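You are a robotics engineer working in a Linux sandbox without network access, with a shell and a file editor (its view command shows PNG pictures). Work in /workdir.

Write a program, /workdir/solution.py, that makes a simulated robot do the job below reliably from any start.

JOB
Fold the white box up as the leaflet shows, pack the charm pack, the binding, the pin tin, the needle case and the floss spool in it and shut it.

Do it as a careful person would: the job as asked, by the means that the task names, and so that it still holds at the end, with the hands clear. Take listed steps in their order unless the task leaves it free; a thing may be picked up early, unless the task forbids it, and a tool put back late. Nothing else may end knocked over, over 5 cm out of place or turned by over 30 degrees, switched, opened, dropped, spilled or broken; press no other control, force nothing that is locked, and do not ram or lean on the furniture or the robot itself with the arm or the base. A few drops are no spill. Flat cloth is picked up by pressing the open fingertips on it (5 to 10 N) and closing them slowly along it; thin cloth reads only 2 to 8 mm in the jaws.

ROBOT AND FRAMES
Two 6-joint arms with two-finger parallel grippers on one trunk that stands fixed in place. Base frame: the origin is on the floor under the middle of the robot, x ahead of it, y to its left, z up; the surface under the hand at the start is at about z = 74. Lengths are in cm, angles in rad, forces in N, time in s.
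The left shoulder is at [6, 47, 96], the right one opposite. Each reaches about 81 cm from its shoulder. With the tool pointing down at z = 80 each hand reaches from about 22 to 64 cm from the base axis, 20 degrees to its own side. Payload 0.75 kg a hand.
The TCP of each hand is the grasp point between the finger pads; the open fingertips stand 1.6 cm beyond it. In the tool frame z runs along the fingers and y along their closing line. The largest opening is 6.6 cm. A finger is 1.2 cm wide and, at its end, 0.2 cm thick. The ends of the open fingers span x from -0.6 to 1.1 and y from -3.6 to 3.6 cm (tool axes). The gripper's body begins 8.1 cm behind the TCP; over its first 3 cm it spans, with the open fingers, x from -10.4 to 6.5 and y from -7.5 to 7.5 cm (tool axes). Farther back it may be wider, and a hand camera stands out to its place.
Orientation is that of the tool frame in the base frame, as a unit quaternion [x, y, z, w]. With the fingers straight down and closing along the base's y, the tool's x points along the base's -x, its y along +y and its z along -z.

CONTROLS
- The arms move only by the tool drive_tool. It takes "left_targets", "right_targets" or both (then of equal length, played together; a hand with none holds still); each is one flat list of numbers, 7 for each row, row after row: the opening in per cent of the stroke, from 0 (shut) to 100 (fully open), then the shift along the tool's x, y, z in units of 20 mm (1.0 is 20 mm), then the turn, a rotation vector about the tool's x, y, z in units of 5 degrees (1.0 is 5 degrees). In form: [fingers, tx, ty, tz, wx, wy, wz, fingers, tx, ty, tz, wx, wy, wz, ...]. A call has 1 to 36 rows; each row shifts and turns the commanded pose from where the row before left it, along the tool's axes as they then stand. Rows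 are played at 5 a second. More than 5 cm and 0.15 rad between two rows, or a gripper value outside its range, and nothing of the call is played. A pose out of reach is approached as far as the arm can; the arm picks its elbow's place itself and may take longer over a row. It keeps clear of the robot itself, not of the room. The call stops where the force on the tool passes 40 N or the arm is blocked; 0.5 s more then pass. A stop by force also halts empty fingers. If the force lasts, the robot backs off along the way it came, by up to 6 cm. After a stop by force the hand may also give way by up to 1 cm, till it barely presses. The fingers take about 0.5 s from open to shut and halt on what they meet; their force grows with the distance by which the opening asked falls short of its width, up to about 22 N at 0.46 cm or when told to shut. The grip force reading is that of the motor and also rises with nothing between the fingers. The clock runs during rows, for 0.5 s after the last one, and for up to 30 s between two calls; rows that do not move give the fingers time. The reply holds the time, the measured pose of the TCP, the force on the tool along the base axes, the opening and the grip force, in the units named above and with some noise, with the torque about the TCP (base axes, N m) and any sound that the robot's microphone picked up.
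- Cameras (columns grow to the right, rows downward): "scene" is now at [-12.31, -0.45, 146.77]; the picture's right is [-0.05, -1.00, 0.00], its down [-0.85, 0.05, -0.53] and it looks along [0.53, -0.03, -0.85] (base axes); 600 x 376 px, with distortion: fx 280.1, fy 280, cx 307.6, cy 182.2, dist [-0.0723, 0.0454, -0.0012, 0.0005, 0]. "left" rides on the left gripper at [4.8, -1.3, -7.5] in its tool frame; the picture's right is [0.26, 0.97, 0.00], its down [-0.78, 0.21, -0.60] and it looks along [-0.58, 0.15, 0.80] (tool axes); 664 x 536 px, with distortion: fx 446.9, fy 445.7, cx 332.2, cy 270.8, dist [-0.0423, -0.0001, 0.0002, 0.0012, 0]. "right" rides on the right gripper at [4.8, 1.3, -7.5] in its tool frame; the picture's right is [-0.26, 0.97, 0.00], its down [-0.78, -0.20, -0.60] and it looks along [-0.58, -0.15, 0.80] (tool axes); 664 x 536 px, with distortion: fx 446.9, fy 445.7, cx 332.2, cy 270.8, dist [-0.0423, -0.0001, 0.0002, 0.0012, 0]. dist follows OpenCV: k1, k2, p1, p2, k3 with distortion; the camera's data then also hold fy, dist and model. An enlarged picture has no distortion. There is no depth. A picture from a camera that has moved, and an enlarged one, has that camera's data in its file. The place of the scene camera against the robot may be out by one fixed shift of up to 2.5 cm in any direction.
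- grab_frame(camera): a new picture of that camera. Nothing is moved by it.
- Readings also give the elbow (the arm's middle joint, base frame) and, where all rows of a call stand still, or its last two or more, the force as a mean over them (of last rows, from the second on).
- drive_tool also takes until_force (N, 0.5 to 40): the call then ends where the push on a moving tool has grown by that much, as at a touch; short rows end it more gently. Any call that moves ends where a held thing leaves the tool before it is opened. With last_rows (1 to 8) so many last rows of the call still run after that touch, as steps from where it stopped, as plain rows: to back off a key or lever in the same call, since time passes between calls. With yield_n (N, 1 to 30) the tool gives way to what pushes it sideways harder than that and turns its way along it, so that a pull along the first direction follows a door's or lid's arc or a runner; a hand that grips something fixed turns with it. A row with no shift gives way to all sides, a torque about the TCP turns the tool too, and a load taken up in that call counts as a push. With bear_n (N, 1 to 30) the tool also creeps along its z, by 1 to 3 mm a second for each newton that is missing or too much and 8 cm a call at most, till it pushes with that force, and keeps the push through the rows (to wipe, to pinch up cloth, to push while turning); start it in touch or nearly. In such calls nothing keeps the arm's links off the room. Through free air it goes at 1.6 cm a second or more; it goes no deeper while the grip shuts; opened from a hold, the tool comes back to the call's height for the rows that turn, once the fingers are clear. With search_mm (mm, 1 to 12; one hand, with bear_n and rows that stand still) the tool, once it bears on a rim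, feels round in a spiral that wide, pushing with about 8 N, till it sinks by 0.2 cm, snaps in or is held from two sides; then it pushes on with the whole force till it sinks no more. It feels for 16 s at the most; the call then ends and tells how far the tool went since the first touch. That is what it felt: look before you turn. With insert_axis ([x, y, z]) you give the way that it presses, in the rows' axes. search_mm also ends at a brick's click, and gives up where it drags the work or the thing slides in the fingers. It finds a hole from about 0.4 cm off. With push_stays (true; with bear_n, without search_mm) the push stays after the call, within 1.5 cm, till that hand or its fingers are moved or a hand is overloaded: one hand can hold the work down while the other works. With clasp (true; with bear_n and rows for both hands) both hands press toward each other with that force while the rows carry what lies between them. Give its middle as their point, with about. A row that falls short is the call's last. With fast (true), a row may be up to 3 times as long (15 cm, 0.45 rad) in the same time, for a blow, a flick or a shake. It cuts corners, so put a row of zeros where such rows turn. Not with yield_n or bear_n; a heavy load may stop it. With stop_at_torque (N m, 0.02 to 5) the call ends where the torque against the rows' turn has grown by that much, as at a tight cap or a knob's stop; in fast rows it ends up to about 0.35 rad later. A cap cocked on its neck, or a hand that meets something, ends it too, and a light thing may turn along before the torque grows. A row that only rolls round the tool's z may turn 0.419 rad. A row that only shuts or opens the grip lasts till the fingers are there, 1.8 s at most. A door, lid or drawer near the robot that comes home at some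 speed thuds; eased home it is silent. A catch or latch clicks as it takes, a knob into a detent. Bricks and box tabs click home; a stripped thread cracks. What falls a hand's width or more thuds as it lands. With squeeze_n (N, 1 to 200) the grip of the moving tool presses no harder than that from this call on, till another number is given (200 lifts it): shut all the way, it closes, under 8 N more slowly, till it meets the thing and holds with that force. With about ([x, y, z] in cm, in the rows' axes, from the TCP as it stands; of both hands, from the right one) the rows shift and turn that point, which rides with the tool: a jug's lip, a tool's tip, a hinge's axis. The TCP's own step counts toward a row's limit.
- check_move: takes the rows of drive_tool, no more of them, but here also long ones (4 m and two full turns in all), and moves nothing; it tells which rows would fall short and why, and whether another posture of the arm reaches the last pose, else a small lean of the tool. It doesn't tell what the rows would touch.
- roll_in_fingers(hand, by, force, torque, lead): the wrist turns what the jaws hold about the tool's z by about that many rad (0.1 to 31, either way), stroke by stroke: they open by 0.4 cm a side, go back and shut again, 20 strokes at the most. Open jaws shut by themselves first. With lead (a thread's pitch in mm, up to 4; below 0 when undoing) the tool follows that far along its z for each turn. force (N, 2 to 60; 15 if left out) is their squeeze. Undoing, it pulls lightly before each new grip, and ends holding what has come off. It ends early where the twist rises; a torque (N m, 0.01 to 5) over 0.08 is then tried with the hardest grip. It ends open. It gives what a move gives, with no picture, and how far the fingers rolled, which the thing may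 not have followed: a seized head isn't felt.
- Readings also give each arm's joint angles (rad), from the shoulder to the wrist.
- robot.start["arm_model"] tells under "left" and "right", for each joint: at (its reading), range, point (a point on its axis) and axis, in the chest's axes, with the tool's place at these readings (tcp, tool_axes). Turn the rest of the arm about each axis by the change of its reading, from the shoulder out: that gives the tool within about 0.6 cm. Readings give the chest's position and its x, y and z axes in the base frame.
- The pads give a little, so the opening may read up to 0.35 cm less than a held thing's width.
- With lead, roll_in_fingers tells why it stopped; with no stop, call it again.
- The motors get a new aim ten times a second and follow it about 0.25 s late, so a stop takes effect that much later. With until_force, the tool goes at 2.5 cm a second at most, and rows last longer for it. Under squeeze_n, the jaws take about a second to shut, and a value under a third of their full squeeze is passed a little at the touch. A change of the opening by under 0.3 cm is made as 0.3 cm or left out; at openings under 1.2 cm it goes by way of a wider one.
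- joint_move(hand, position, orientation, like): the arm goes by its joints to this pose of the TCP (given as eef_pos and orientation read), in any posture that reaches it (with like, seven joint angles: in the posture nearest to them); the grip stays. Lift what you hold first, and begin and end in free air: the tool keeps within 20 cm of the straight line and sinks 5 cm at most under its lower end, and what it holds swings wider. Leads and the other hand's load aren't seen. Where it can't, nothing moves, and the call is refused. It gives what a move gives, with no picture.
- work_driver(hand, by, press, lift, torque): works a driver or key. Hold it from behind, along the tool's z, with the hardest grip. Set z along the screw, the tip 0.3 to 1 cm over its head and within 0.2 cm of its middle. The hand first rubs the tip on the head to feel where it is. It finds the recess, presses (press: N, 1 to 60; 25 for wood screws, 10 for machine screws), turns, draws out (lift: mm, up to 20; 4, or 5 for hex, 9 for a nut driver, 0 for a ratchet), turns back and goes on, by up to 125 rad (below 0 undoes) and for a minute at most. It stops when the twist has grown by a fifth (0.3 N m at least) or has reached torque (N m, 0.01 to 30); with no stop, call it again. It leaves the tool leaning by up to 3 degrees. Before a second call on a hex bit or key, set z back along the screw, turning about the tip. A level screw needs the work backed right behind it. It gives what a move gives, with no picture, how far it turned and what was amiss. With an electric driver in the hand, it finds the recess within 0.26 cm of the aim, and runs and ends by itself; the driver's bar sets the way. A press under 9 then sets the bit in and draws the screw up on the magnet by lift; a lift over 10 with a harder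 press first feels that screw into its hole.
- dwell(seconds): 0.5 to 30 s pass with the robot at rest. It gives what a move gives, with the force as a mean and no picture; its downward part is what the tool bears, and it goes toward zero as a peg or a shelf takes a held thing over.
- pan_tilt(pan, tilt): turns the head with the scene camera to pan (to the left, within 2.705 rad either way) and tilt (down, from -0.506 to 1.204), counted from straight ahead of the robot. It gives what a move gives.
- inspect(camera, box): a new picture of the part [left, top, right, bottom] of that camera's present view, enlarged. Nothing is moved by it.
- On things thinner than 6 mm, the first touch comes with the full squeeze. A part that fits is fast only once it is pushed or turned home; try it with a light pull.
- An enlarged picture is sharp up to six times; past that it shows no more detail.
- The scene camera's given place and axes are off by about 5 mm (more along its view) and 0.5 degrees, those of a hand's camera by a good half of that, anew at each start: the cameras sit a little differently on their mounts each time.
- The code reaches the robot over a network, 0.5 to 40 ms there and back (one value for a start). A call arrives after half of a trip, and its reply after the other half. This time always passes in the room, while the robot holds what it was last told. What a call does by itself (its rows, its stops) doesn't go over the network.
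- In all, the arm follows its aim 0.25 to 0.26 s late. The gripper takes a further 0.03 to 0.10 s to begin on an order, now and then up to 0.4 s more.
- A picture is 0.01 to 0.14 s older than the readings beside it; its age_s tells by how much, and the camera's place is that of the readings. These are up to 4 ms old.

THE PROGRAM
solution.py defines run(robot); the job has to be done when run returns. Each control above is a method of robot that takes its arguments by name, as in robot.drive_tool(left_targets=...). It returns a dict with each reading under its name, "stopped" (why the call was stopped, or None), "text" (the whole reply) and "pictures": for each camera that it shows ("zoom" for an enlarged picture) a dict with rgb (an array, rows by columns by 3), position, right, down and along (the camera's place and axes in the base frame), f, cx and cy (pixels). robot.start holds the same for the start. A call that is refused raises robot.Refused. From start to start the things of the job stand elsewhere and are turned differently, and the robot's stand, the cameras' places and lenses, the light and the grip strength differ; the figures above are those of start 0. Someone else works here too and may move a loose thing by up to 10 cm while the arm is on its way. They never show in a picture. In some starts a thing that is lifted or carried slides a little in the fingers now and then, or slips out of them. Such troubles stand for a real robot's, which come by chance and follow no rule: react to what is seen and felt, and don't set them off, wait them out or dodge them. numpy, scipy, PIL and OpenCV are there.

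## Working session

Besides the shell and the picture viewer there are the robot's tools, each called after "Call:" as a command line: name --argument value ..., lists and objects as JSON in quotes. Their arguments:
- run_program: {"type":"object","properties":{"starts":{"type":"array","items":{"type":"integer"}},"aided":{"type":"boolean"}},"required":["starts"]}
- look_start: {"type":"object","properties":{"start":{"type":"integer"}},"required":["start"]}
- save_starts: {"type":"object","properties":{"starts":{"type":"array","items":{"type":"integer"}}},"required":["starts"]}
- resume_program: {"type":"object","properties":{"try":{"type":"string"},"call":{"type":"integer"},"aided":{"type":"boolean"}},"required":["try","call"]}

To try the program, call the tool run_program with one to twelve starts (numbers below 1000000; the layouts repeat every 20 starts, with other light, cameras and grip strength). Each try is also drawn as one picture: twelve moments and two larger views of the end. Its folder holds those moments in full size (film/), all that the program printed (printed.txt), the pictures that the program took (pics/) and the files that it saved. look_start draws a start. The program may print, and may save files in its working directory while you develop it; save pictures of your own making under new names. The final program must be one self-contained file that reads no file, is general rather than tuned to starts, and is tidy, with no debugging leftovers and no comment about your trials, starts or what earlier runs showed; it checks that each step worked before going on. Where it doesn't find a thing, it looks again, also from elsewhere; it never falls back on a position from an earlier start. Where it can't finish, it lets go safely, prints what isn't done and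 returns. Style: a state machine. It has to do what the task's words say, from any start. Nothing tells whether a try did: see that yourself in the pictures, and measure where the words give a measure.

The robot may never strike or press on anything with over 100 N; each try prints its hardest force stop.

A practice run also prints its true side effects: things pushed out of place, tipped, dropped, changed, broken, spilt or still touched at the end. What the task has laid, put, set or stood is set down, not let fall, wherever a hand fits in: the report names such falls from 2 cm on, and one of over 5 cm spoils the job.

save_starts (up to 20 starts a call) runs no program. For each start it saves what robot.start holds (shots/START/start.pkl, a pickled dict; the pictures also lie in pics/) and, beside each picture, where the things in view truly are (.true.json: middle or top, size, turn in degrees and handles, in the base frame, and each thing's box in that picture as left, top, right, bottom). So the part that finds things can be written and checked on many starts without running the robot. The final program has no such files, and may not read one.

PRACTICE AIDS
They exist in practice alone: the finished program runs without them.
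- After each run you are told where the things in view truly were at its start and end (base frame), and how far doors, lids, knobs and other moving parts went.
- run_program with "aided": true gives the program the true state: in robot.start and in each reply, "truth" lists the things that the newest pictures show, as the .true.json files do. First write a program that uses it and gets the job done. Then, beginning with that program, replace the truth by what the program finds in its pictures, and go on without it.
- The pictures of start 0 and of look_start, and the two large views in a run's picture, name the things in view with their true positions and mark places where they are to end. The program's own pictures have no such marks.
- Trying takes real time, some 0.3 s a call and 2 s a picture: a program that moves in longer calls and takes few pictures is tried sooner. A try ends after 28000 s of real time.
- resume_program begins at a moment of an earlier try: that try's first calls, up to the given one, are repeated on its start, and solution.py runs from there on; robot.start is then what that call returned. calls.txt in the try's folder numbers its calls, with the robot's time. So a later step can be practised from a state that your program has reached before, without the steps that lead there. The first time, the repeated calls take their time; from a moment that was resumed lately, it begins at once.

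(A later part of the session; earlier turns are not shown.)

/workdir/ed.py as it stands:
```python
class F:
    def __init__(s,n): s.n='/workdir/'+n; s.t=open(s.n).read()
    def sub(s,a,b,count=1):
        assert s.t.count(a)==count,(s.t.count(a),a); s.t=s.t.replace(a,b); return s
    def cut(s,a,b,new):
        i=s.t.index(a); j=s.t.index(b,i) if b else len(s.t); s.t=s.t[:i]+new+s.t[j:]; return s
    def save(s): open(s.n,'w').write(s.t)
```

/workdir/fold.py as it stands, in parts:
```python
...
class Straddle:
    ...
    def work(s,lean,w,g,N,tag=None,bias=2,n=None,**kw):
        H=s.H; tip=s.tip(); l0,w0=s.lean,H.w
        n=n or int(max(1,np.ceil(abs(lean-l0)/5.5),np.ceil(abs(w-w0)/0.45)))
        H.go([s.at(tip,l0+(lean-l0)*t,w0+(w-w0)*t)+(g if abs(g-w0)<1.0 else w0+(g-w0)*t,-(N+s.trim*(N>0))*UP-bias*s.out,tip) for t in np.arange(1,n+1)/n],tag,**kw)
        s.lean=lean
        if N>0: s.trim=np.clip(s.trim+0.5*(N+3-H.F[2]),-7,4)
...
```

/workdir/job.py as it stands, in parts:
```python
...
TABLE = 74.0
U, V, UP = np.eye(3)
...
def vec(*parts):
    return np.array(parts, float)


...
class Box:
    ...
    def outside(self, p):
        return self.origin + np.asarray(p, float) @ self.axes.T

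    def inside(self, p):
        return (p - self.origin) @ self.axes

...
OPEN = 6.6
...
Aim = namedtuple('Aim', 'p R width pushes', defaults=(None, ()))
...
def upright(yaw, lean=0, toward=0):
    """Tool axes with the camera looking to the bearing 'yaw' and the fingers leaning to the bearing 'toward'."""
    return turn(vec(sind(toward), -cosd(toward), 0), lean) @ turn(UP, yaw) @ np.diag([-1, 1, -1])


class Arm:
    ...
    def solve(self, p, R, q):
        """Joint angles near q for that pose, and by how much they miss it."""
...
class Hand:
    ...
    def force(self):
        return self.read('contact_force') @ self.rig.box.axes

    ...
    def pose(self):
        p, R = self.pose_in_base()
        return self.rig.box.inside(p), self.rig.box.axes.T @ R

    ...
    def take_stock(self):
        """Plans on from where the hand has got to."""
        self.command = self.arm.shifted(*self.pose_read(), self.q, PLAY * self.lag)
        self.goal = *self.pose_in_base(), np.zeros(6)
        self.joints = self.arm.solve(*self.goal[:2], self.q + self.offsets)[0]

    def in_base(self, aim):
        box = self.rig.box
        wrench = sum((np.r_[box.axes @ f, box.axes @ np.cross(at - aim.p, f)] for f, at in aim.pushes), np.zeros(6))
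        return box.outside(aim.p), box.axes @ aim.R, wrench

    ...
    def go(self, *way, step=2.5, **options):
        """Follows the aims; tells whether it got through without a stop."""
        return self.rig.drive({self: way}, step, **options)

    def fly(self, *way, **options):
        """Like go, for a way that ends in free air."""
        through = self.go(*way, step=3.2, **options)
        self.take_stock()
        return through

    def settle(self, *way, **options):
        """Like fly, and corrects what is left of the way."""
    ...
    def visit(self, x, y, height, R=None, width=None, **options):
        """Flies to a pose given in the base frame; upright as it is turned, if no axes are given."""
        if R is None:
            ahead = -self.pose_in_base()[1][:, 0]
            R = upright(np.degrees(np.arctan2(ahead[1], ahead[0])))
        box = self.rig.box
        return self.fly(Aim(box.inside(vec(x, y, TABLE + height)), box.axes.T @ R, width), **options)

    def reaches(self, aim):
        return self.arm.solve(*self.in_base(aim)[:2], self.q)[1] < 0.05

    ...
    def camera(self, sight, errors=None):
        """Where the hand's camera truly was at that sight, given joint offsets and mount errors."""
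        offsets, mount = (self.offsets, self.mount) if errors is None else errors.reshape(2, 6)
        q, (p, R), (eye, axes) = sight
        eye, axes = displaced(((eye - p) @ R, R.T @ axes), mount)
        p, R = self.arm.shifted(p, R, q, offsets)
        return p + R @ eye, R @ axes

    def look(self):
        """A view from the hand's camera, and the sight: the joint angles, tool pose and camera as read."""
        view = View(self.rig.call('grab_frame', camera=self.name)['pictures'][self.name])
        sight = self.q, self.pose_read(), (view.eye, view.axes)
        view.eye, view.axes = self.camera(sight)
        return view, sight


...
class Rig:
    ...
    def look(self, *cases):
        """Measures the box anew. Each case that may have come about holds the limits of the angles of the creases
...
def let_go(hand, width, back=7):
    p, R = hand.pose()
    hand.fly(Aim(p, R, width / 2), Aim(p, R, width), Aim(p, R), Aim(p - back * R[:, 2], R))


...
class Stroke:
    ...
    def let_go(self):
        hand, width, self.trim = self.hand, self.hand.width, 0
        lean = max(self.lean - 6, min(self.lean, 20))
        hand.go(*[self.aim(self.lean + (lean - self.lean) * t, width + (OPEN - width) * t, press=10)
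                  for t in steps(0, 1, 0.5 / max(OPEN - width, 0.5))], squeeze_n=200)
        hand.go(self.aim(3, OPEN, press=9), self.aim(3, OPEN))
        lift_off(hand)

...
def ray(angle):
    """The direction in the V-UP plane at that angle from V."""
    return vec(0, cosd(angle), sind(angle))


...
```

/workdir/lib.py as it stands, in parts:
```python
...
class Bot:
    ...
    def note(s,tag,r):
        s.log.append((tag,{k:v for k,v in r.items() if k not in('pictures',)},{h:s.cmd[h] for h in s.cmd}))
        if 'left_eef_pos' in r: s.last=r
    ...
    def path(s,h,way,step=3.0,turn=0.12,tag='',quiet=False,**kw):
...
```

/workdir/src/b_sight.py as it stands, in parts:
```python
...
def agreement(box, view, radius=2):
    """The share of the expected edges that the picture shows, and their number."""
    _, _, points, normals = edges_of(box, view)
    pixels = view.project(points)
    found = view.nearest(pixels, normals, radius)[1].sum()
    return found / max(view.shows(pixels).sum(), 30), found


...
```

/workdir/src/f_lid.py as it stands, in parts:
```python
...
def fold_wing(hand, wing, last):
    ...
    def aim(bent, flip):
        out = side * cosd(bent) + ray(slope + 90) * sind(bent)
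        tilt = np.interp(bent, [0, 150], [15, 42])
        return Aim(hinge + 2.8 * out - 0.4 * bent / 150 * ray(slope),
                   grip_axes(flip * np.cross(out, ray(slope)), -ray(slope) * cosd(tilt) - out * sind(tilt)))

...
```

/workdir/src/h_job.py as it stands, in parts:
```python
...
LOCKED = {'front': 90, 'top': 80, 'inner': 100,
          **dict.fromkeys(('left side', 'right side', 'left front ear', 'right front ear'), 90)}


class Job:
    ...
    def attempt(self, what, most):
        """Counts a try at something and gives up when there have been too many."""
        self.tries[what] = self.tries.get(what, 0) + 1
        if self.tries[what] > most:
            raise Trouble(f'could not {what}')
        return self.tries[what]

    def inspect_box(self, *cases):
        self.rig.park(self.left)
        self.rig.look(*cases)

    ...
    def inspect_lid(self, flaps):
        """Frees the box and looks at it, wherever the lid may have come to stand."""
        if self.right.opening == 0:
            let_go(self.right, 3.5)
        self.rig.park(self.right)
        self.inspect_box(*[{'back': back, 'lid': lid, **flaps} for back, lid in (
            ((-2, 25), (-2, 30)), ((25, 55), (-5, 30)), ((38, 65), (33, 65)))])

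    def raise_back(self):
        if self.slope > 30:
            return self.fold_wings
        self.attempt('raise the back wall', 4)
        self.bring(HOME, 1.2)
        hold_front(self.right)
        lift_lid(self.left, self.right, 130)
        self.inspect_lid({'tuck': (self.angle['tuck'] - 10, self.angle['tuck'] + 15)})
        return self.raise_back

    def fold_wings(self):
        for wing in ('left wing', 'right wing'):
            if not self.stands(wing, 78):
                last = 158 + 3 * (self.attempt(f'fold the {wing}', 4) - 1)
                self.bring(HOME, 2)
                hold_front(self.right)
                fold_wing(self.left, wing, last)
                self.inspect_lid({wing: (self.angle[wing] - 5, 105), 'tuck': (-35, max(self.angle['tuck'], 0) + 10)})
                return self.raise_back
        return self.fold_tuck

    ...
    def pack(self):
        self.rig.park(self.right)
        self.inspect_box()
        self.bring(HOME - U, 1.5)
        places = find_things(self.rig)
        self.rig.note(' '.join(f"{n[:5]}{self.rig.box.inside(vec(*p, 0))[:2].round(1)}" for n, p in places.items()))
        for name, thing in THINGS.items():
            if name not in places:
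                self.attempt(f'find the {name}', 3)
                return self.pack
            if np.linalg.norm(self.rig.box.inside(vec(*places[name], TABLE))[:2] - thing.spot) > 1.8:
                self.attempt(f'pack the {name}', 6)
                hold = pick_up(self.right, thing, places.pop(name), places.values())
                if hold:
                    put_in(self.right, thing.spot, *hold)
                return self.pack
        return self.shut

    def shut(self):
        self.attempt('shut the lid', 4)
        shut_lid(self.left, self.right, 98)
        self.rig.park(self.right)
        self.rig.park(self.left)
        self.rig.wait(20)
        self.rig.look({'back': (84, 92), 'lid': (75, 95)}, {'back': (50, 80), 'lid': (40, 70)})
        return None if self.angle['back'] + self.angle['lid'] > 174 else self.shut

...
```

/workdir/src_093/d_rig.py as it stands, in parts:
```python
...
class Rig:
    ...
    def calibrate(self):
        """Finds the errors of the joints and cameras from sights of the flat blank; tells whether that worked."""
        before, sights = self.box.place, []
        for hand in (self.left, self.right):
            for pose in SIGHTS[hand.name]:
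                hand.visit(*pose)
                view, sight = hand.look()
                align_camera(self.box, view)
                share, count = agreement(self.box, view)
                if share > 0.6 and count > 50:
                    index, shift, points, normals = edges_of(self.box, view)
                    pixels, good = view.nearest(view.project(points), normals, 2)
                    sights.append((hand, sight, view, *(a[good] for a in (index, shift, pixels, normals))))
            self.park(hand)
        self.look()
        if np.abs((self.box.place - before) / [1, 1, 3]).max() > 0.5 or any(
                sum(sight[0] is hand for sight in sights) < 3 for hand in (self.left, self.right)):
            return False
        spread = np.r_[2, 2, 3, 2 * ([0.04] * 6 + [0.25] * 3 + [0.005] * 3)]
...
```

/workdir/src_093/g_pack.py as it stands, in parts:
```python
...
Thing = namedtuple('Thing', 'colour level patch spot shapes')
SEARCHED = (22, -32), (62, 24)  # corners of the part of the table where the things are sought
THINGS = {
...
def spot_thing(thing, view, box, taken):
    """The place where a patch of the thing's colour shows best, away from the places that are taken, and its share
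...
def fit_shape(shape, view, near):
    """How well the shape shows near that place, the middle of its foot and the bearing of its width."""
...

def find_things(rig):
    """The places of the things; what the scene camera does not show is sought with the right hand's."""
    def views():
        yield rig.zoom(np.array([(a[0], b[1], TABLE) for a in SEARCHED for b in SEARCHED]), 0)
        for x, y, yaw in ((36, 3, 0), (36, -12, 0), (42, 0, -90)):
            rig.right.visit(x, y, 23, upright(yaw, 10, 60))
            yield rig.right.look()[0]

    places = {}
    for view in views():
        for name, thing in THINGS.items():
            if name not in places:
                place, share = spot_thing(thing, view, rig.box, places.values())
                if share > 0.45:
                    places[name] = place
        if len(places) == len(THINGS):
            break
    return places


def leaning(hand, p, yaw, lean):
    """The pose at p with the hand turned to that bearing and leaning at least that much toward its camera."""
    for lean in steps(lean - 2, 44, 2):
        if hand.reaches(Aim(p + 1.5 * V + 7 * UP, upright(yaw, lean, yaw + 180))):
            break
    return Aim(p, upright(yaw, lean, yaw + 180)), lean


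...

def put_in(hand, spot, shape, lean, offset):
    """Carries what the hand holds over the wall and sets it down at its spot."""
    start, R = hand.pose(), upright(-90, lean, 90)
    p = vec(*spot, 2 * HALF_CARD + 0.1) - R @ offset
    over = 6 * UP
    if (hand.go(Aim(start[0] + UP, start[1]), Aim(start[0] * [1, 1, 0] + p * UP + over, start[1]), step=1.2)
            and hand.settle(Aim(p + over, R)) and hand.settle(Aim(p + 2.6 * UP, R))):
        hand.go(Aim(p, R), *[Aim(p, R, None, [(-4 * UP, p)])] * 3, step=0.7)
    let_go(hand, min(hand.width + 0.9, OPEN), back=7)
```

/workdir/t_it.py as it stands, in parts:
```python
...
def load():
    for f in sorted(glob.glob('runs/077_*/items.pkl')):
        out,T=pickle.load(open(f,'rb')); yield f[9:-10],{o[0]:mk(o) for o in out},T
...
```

```bash
cd /workdir && python3 - <<'E'
from ed import F
F('src/f_lid.py').sub("Aim(hinge + 2.8 * out - 0.4 * bent / 150 * ray(slope),","Aim(hinge + 2.75 * out - 0.3 * bent / 150 * ray(slope),").sub(
"tilt = np.interp(bent, [0, 150], [15, 42])","tilt = np.interp(bent, [0, 150], [15, 37])").save()
F('src/h_job.py').sub("last = 158 + 3 * (self.attempt(f'fold the {wing}', 4) - 1)","last = 154 + 3 * (self.attempt(f'fold the {wing}', 4) - 1)").sub(
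"""        if self.slope > 30:
            return self.fold_wings
""","""        if self.slope > (22 if 'back' in self.folded else 35):
            self.folded.add('back')
            return self.fold_wings
""").sub("""        self.inspect_box(*[{'back': back, 'lid': lid, **flaps} for back, lid in (
            ((-2, 25), (-2, 30)), ((25, 55), (-5, 30)), ((38, 65), (33, 65)))])
""","""        self.inspect_box(*[{**case, **flaps} for case in LID_OPEN])
""").sub("""self.rig.look({'back': (84, 92), 'lid': (75, 95)}, {'back': (50, 80), 'lid': (40, 70)})""",
"""self.rig.look({'back': (84, 92), 'lid': (75, 95)}, {'back': (60, 90), 'lid': (45, 75)}, *LID_OPEN)""").sub(
"""'left front ear', 'right front ear'), 90)}
""","""'left front ear', 'right front ear'), 90)}
LID_OPEN = [{'back': (-2, 25), 'lid': (-2, 30)}, {'back': (25, 55), 'lid': (-5, 30)}, {'back': (38, 65), 'lid': (33, 65)}]
""").save()
F('src/g_pack.py').sub("""def find_things(rig):
""","""def seek(thing, view, box, taken):
    \"\"\"Where the thing is, if this view shows it: by its shape at its spot in the box, else by its colour.\"\"\"
    spot = box.outside(vec(*thing.spot, 0))[:2]
    score, foot, _ = fit_shape(thing.shapes[0], view, spot)
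    if score > 0.75 and np.linalg.norm(foot[:2] - spot) < 1.5:
        return foot[:2]
    place, share = spot_thing(thing, view, box, taken)
    return place if share > 0.45 else None


def find_things(rig):
""").sub("""            if name not in places:
                place, share = spot_thing(thing, view, rig.box, places.values())
                if share > 0.45:
                    places[name] = place
""","""            place = places[name] if name in places else seek(thing, view, rig.box, places.values())
            if place is not None:
                places[name] = place
""").sub("""        for x, y, yaw in ((36, 3, 0), (36, -12, 0), (42, 0, -90)):
            rig.right.visit(x, y, 23, upright(yaw, 10, 60))
""","""        for x, y, yaw in ((36, -12, 0), (36, 3, 0), (42, 0, -90), (33, 7, -90)):
            rig.right.visit(x, y, 23, upright(yaw, 10, 60))
""").save()
E
python3 build.py; cat > solution.py <<'E'
import sys; sys.path.insert(0,'/workdir'); import dev
def run(robot): dev.run(robot)
E
python3 show.py 084_start3 | grep "^pack" | cut -c1-1500; python3 show.py 084_start8 | grep "^pack" | cut -c1-1500;  python3 show.py 087_start13 | grep "^pack" | cut -c1-1500
```

```text
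pack: @568 [bindi[ 18.7 -25.8] floss[  9.3 -28.4] needl[  3.9 -22.6] pin t[ 11.3 -19.8] charm[ 22.1 -17.7]] [score 0.73 foot [53.61 -7.83 75.13] bearing -82 lean 28] @579 [bindi[ 18.8 -26. ] floss[  9.3 -28.4] needl[  3.9 -22.6] pin t[ 11.3 -19.8] charm[ 22.4 -17.7]] [score 0.73 foot [53.83 -7.83 75.2 ] bearing -81 lean 28] @595 [bindi[ 19.7 -25.6] floss[ 10.3 -28.1] needl[  4.8 -22.4] pin t[ 12.2 -19.5] charm[-4.   2.5]] [score 0.98 foot [ 49.1  -15.58  75.  ] bearing 0 lean 32] @612 [bindi[3.3 2.4] floss[ 10.2 -28.1] needl[  4.8 -22.4] pin t[ 12.1 -19.5] charm[-3.8  2.6]] [score 0.80 foot [43.59 -7.88 74.45] bearing 0 lean 8] @629 [bindi[3.4 2.3] floss[ 11.1 -27.8] needl[  5.5 -22.2] charm[-4.   2.5]] @639 [bindi[3.4 2.3] floss[ 11.1 -27.8] needl[  5.5 -21.9] charm[-4.   2.5]] @649 [bindi[3.4 2.3] floss[ 11.1 -27.8] needl[  5.6 -22.2] charm[-4.   2.5]] @659 Fw89(-7) [bindi[3.4 2.3] floss[ 11.1 -27.8] needl[  5.5 -22.2] charm[-4.   2.5]]
pack: @452 [bindi[ 16.1 -28.5] charm[ 19.7 -20.1] pin t[  9.8 -21.5] needl[  1.2 -24.7] floss[  6.6 -30.8]] [score 0.74 foot [51.64 -8.17 75.2 ] bearing -82 lean 34] @469 Fw90(-7) [bindi[ 16.1 -28.5] charm[-3.7  2.9] pin t[  9.8 -21.5] needl[  1.2 -24.7] floss[  6.6 -30.8]] [score 0.98 foot [ 46.97 -15.84  75.07] bearing 0 lean 42] IK485 IK486 @486 [bindi[2.9 2.5] charm[-3.9  2.9] pin t[  9.8 -21.5] needl[  1.1 -24.7] floss[  6.5 -30.8]] [score 0.97 foot [41.56 -8.08 74.7 ] bearing 0 lean 14] @497 [bindi[2.9 2.5] charm[-3.9  2.9] pin t[  9.8 -21.5] needl[  1.1 -24.7] floss[  6.5 -30.8]] [score 0.94 foot [41.64 -8.12 74.8 ] bearing 0 lean 14] @513 [bindi[2.9 2.5] charm[-3.9  2.9] pin t[-4.6 -3.3] needl[  1.1 -24.7] floss[  6.5 -30.8]] [score 0.94 foot [32.67 -9.96 75.  ] bearing -3 lean 24] @530 RW86(+4) [bindi[3.1 2.2] charm[-3.8  2.7]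 pin t[-4.9 -3.2] needl[ 5.  -3.6] floss[  5.3 -30.7]] [score 1.00 foot [ 37.47 -16.77  75.02] bearing 0 lean 16] @545 RW86(+8) [bindi[3.1 2.5] charm[-3.8  3. ] pin t[-4.9 -3.2] needl[ 5.  -3.6] floss[ 0.3 -4.3]]
pack: @425 mv [charm[ 19.3 -19.3] bindi[ 14.9 -27.1] pin t[  9.  -19.6] needl[  0.4 -22. ] floss[  5.2 -28.4]] [score 0.74 foot [51.25 -9.45 74.8 ] bearing -86 lean 24] @443 [charm[ 24.7 -17.8] bindi[ 14.9 -27.2] pin t[  9.3 -19.6] needl[  0.4 -22. ] floss[  5.2 -28.4]] [score 0.71 foot [57.1 -8.8 74.2] bearing -85 lean 24] IK451 IK452 IK453 @458 [charm[-3.6  3.3] bindi[ 14.8 -27.3] pin t[  9.2 -19.7] needl[  0.4 -22.2] floss[  5.2 -28.6]] [score 0.99 foot [ 46.25 -16.77  74.6 ] bearing 0 lean 32] @476 [charm[-3.6  3.3] bindi[3.2 2.9] pin t[  9.2 -19.7] needl[  0.4 -22.2] floss[  5.2 -28.6]] [score 0.97 foot [41.25 -8.68 74.4 ] bearing 0 lean 8] @491 [charm[-3.7  3.1] bindi[3.3 2.7] pin t[-4.9 -3.5] needl[  0.8 -22.1] floss[  5.7 -28.4]] [score 0.96 foot [32.25 -9.92 74.9 ] bearing -6 lean 16] @508 [charm[-3.8  3.1] bindi[3.3 2.7] pin t[-4.9 -3.6] needl[ 4.9 -3.4] floss[  5.7 -28.5]] [score 1.00 foot [ 36.58 -17.14  74.66] bearing 0 lean 8] @524 [charm[-3.7  3.1] bindi[3.3 2.8] pin t[-4.9 -3.5] needl[ 4.9 -3.4] floss[ 0.4 -4. ]]
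```

```bash
cd /workdir && python3 show.py 087_start13 432 458 | cut -c1-140; python3 show.py 084_start3 570 579| cut -c1-140; python3 show.py 084_start8 488 497| cut -c1-140
```

```text
##### 087_start13
[432] carry r p=[-3.3 -11.5 2.3] e=[-0.2 0.2 0.] F=[2 13 0] w=0.84 g=31 | box[33.3 12. -4.7] 
[433] let_go r p=[-4.6 -12. 8.6] e=[-0.1 -0.3 -0.6] F=[0 1 -5] w=3.54 g=0 | Bw=49 Lid=45 
[434] bring r p=[2.6 -37.8 28.] e=[0.1 -0.1 0.] F=[0 1 -4] w=3.54 g=0 | 
 LOOK 0.8s place=[33.6 12. -4.6] err=[0.29 0.11 0.37] Bw=52(+3) Fw=90(+0) Iw=100(+1) LB=84(-2) LF=90(+0) Ls=89(+0) LW=83(-4) Lid=41(-4) RB=8
[437] views inspect | 
 # charm[19.3 -19.3] bindi[14.9 -27.1] pin t[9. -19.6] needl[0.4 -22.] floss[5.2 -28.4]
[438] pick_up r p=[18.9 -20. 10.5] e=[-0.4 0.2 -0.1] F=[-11 -8 0] w=6.6 g=0 | 
 # score 0.74 foot [51.25 -9.45 74.8] bearing -86 lean 24
[440] pick_up r p=[19.5 -19.7 4.8] e=[0.2 0. 0.1] F=[1 0 3] w=6.6 g=0 | 
[441] pick_up r p=[19.4 -19.7 1.9] e=[0.1 0. 0.5] F=[-1 -1 7] w=6.6 g=0 | 
[442] pick_up r p=[19.2 -19.5 1.9] e=[-0.1 0.2 0.4] F=[-5 -4 8] w=0.0 g=25 | 
[443] let_go r p=[19.7 -23. 8.6] e=[-0. -0.2 -0.6] F=[11 9 -3] w=6.6 g=0 | 
== pack @443
[444] pack r p=[2.1 -37.9 28.4] e=[-0.4 0.1 0.4] F=[7 4 2] w=6.6 g=0 | 
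 LOOK 0.7s place=[33.6 12. -4.6] err=[0.29 0.1 0.41] Bw=51(+2) Fw=90(+0) Iw=100(+1) LB=84(-2) LF=90(+0) Ls=89(+0) LW=83(-4) Lid=41(-3) RB=88
[447] views inspect | 
 # charm[24.7 -17.8] bindi[14.9 -27.2] pin t[9.3 -19.6] needl[0.4 -22.] floss[5.2 -28.4]
[448] pick_up r p=[24.5 -19.3 9.9] e=[-0.2 0. -0.7] F=[-16 -11 -1] w=6.6 g=0 | 
 # score 0.71 foot [57.1 -8.8 74.2] bearing -85 lean 24
[450] pick_up r p=[25.1 -18.7 4.1] e=[0. -0.1 0.1] F=[-16 -10 2] w=6.6 g=0 | 
 IK miss [57.1 -8.6 74.8] 0.83 [0.52 1.22 0.53 0.4 1.22 1.89]
[451] pick_up r p=[25. -18.6 0.5] e=[-0. -0. -0.3] F=[-10 -6 3] w=6.6 g=0 | 
 IK miss [57.1 -8.6 74.8] 0.83 [0.52 1.22 0.53 0.4 1.22 1.89]
[452] pick_up r p=[25.2 -18.5 0.5] e=[0.1 0.1 -0.4] F=[14 9 2] w=5.56 g=30 | 
 IK miss [57.2 -8.4 75.5] 0.76 [0.52 1.22 0.51 0.41 1.23 1.9]
[453] put_in r p=[25.2 -18.6 5.9] e=[0. -0.2 -0.8] F=[1 1 -5] w=5.56 g=30 | 
[454] put_in r p=[-3.4 3.2 6.4] e=[0.2 0. -0.3] F=[-6 -19 1] w=5.56 g=30 | 
[455] put_in r p=[-3.4 3.1 6.5] e=[0.2 -0.1 -0.1] F=[0 0 -1] w=5.56 g=30 | 
[456] put_in r p=[-3.6 3.3 3.5] e=[-0. 0.1 0.2] F=[0 4 2] w=5.56 g=30 | 
[457] put_in r p=[-3.3 3.4 1.3] e=[0.3 0.3 0.7] F=[-6 -15 11] w=5.56 g=30 | 
[458] let_go r p=[-3.4 0.4 6.8] e=[0. -0.1 -0.9] F=[5 17 -2] w=6.46 g=0 | 
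== pack @458
##### 084_start3
 LOOK 0.1s place=[34.2 13. -8.3] err=[0.56 0.77 0.72] Bw=63(+12) Fw=90(+1) Iw=100(+2) LB=85(-1) LF=87(-3) Ls=88(-1) LW=81(-6) Lid=33(-12) RB
[572] views inspect | 
 # bindi[18.7 -25.8] floss[9.3 -28.4] needl[3.9 -22.6] pin t[11.3 -19.8] charm[22.1 -17.7]
[573] pick_up r p=[21.9 -18.4 10.5] e=[-0.2 0.2 -0.1] F=[-14 -11 0] w=6.6 g=0 | 
 # score 0.73 foot [53.61 -7.83 75.13] bearing -82 lean 28
[575] pick_up r p=[22.5 -17.7 4.6] e=[0.4 -0.2 -0.] F=[-14 -10 3] w=6.6 g=0 | 
[576] pick_up r p=[22.2 -17.5 4.4] e=[0. 0. -0.3] F=[12 9 -3] w=6.6 g=0 | 
[577] pick_up r p=[21.9 -17.6 4.2] e=[-0.2 -0. -0.4] F=[15 12 -4] w=6.6 g=0 | 
[578] pick_up r p=[22.2 -17.3 2.2] e=[0. 0.2 0.7] F=[-11 -9 3] w=6.6 g=0 | 
[579] let_go r p=[23.3 -20.9 9.3] e=[0.1 0. 0.] F=[15 10 -3] w=6.6 g=0 | 
== pack @579
##### 084_start8
 LOOK 0.1s place=[35. 14.6 -7.9] err=[-0.29 0.84 1.15] Bw=61(+10) Fw=83(-7) Iw=100(-1) LB=87(+0) LF=91(+1) Ls=89(-1) LW=82(-6) Lid=35(-10) R
[490] views inspect | 
 # bindi[2.9 2.5] charm[-3.9 2.9] pin t[9.8 -21.5] needl[1.1 -24.7] floss[6.5 -30.8]
[491] pick_up r p=[9.8 -22.4 10.9] e=[0. -0. 0.2] F=[-6 -8 1] w=6.61 g=0 | 
 # score 0.97 foot [41.56 -8.08 74.7] bearing 0 lean 14
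[493] pick_up r p=[9.9 -21.2 4.6] e=[0.3 0.2 0.1] F=[-5 -8 1] w=6.61 g=0 | 
[494] pick_up r p=[9.5 -21.5 4.2] e=[-0. -0.1 -0.4] F=[8 8 -3] w=6.61 g=0 | 
[495] pick_up r p=[9.5 -21.3 4.5] e=[-0.1 0.1 -0.1] F=[8 10 -5] w=6.61 g=0 | 
[496] pick_up r p=[9.5 -21.2 2.] e=[-0. 0.2 0.6] F=[1 2 3] w=6.61 g=0 | 
[497] let_go r p=[9.4 -23.2 9.9] e=[-0.1 -0.1 0.1] F=[7 9 -4] w=6.55 g=0 | 
== pack @497
```

```bash
cd /workdir && cat fake.py | head -40; cat > t_reach.py <<'E'
import pickle,numpy as np,job as J
job,*_=pickle.load(open('runs/094_start217/state_0438.pkl','rb'))
h=job.right; box=job.rig.box; print(box.place)
for y in (-2,-9,-18):
  for yaw in (-90,-103,-135,-180):
    row=[]
    for x in range(48,68,2):
        p=box.inside(J.vec(x,y,74.7)); q=h.arm.solve(*h.in_base(J.Aim(box.inside(J.vec(45,-10,85)),J.upright(yaw,10,yaw+180)))[:2],h.q)[0]
        ok=[l for l in range(0,56,4) if h.arm.solve(*h.in_base(J.Aim(p,J.upright(yaw,l,yaw+180)))[:2],q)[1]<0.05]
        row.append(ok[0] if ok else -1)
    print(y,yaw,row)
E
python3 t_reach.py
```

```text
"""Kinematic dry run: no physics, no vision."""
import os, sys, pickle, numpy as np
from scipy.spatial.transform import Rotation as Rot
import dev, job as J
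class Fake:
    def __init__(s,start=0):
        s.start=pickle.load(open(f'/workdir/shots/{start}/start.pkl','rb')); s.r=dict(s.start); s.r['text']=''; s.r.pop('pictures'); s.t=0
        s.arm={h:J.Arm(s.start['arm_model'][h],np.array([0,0,96.])) for h in ('left','right')}
        s.cmd={h:(np.array(s.start[h+'_eef_pos']),Rot.from_quat(s.start[h+'_orientation']).as_matrix()) for h in s.arm}
        s.q={h:s.arm[h].home.copy() for h in s.arm}; s.trace=[]
    def drive_tool(s,**kw):
        n=max(len(kw.get(h+'_targets',[]))//7 for h in s.arm); s.t+=n*0.2+0.5; assert 1<=n<=36
        for i in range(n):
          for h in s.arm:
            if h+'_targets' not in kw: continue
            row=np.array(kw[h+'_targets'][7*i:7*i+7]); p,R=s.cmd[h]
            assert 0<=row[0]<=100 and np.linalg.norm(row[1:4])*2<=5 and np.radians(np.linalg.norm(row[4:])*5)<=0.15,row
            p=p+R@row[1:4]*2; R=R@J.spin(np.radians(row[4:]*5)); s.cmd[h]=p,R
            q,e=dev.solve0(s.arm[h],p+1.6*R[:,2],R,s.q[h]); s.q[h]=q; t,R,_=s.arm[h].forward(q)
            s.r.update({h+'_eef_pos':t-1.6*R[:,2],h+'_orientation':Rot.from_matrix(R).as_quat(),h+'_gripper_width':round(row[0]*.066,2),h+'_joint angles':np.insert(q,2,0),h+'_contact_force':[0,0,15*(t[2]<75.5)],h+'_moment':[0,0,0]})
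          s.trace.append((dev.D.n,{h:s.arm[h].forward(s.q[h])[:2] for h in s.arm}))
        return dict(s.r,stopped=None)
    def dwell(s,seconds): s.t+=seconds; return dict(s.r,stopped=None)
NEXT={'front':50,'inner':15}
J.Rig.zoom=lambda *a:None
def look(self,windows=(),*other):
    if len(other)==2: windows=other[1] if self.box.angle['tuck']>40 else other[0]
    for c,(a,b) in dict(windows).items():
        x=self.box.angle[c]
        self.box.angle[c]=NEXT.get(c) or ((a+b)/2+1 if c in ('back','lid') else 0) or (-20 if b<9 else 86 if 'ear' in c or 'wing' in c else (60 if b>60 else 1) if c=='tuck' else 17 if x<8 else 37 if x<30 else 66 if x<55 else 90)
def find(self,pan):
    self.box=J.Box(PLACE); self.scene=J.View(self.robot.start['pictures']['scene'])
    for h in (self.left,self.right):
        for p in J.SIGHTS[h.name]: h.visit(*p)
        self.park(h)
    return True
J.Rig.look=look; J.Rig.find_blank=find; J.Rig.calibrate=lambda s:True
rock=J.rock_front; J.rock_front=lambda h,c:rock(h,c) or True
def pack(s): return s.shut
J.Job.pack=pack
[34.88892743 14.37148091 -9.5758872 ]
-2 -90 [8, 12, 16, 24, 32, 44, -1, -1, -1, -1]
-2 -103 [8, 12, 16, 20, 24, 32, 40, -1, -1, -1]
-2 -135 [8, 12, 16, 20, 24, 28, 32, 40, 48, -1]
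-2 -180 [12, 16, 28, 36, -1, -1, -1, -1, -1, -1]
-9 -90 [0, 0, 0, 8, 12, 20, 28, 44, -1, -1]
-9 -103 [0, 0, 0, 4, 12, 16, 24, 32, 40, -1]
-9 -135 [0, 0, 0, 4, 8, 16, 20, 24, 28, 36]
-9 -180 [0, 0, 0, 8, 12, 20, 28, 40, -1, -1]
-18 -90 [0, 0, 0, 0, 0, 0, 8, 16, 32, -1]
-18 -103 [0, 0, 0, 0, 0, 0, 8, 12, 20, 32]
-18 -135 [0, 0, 0, 0, 0, 0, 4, 12, 16, 20]
-18 -180 [0, 0, 0, 0, 0, 0, 8, 12, 20, 28]
```

```bash
cd /workdir && python3 show.py 094_start218 1 70 | grep -v "grab_frame" | cut -c1-150 | grep "box\|LOOK\|==" 
```

```text
[1] find_blank r p=[-10. -47. 28.] e=[0. -0. -0.] F=[6 5 3] w=6.6 g=0 | box[41.8 19.7 -11.4] 
 LOOK 0.4s place=[43.6 20.2 -11.2] err=[1.76 0.46 0.16] 
== find_blank @33
 LOOK 0.4s place=[43.6 20.3 -11.2] err=[1.78 0.61 0.14] Ls=1(+1)
== fold_sides @67
```

```bash
cd /workdir && python3 - <<'E'
from ed import F
F('src/g_pack.py').sub("SEARCHED = (22, -32), (62, 24)","SEARCHED = (22, -32), (66, 24)").cut("def leaning(hand, p, yaw, lean):","def put_in(",'''def leaning(yaw, lean):
    """Tool axes turned to that bearing, with the hand leaning toward its camera."""
    return upright(yaw, lean, yaw + 180)


def least_lean(hand, p, yaw, lean):
    """The lean, from the given one up, with which the hand reaches that place with some room to spare."""
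    return next((lean for lean in range(lean, 44, 4) if hand.reaches(Aim(p + 1.5 * V, leaning(yaw, lean)))), 44)


def pick_up(hand, thing, near, others):
    """Looks at the thing from close by and takes it. Gives its shape, the lean of the hand and the offset from
    the fingertips to its foot in the tool's axes, or nothing if that did not work."""
    box = hand.rig.box
    lean = least_lean(hand, vec(*thing.spot, 8), -90, 8)
    p = box.inside(vec(*near, TABLE + 1.5))
    R = leaning(-90, least_lean(hand, p + 7 * UP, -90, 18))
    hand.fly(Aim(p - 9 * R[:, 2] + 2 * R[:, 0], R, OPEN), squeeze_n=200)
    view = hand.look()[0]
    (score, foot, bearing), shape = max(((fit_shape(shape, view, near), shape) for shape in thing.shapes),
                                        key=lambda fit: fit[0][0])
    hand.rig.note(f'score {score:.2f} foot {foot.round(2)} bearing {bearing:.0f} lean {lean:.0f}')
    if score < 0.45:
        return None
    foot = box.inside(foot)
    foot[2] = np.clip(foot[2], 0, 0.8)
    width = min(shape.width + 2, OPEN)

    def awkward(yaw):
        tips = foot + np.outer([-0.5, 0.5], width * upright(yaw)[:, 1])
        room = min([np.linalg.norm(box.outside(tips)[:, :2] - other, axis=1).min() for other in others] + [4.2])
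        return abs(yaw + 90) / 90 - 2 * room + 9 * (yaw + box.place[2] < -108)

    stride = 15 if shape.length is None else 90 if shape.length == shape.width else 180
    first = 0 if shape.length is None else (bearing - box.place[2] - 90) % stride
    yaw = min(np.arange(first - 180, 90, stride), key=awkward)
    p = foot + 0.65 * UP + 0.25 * upright(yaw)[:, 0]
    lean = least_lean(hand, p, yaw, lean)
    R = leaning(yaw, lean)
    hand.settle(Aim(p + 3.2 * UP, R, width))
    if hand.go(*[Aim(p, R)] * 3, step=0.8) and hand.pose()[0][2] > p[2] + 0.3 and hand.force[2] < 7:
        hand.take_stock()
        hand.go(Aim(p, R))
    if hand.pose()[0][2] < p[2] + 0.6 and hand.go(Aim(p, R, shape.width), *[Aim(p, R, 0)] * 4):
        if abs(hand.width - shape.width) < 0.7:
            p, R = hand.pose()
            return shape, lean, (foot - p) @ R * [1, 0, 1]
    let_go(hand, width, back=8)
    return None


''').sub("start, R = hand.pose(), upright(-90, lean, 90)","start, R = hand.pose(), leaning(-90, lean)").save()
F('src/d_rig.py').sub("""                share, count = agreement(self.box, view)
""","""                share, count = agreement(self.box, view)
                self.note(f'{share:.1f}/{count}')
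""").save()
E
python3 build.py
```

```text
(no output)
```

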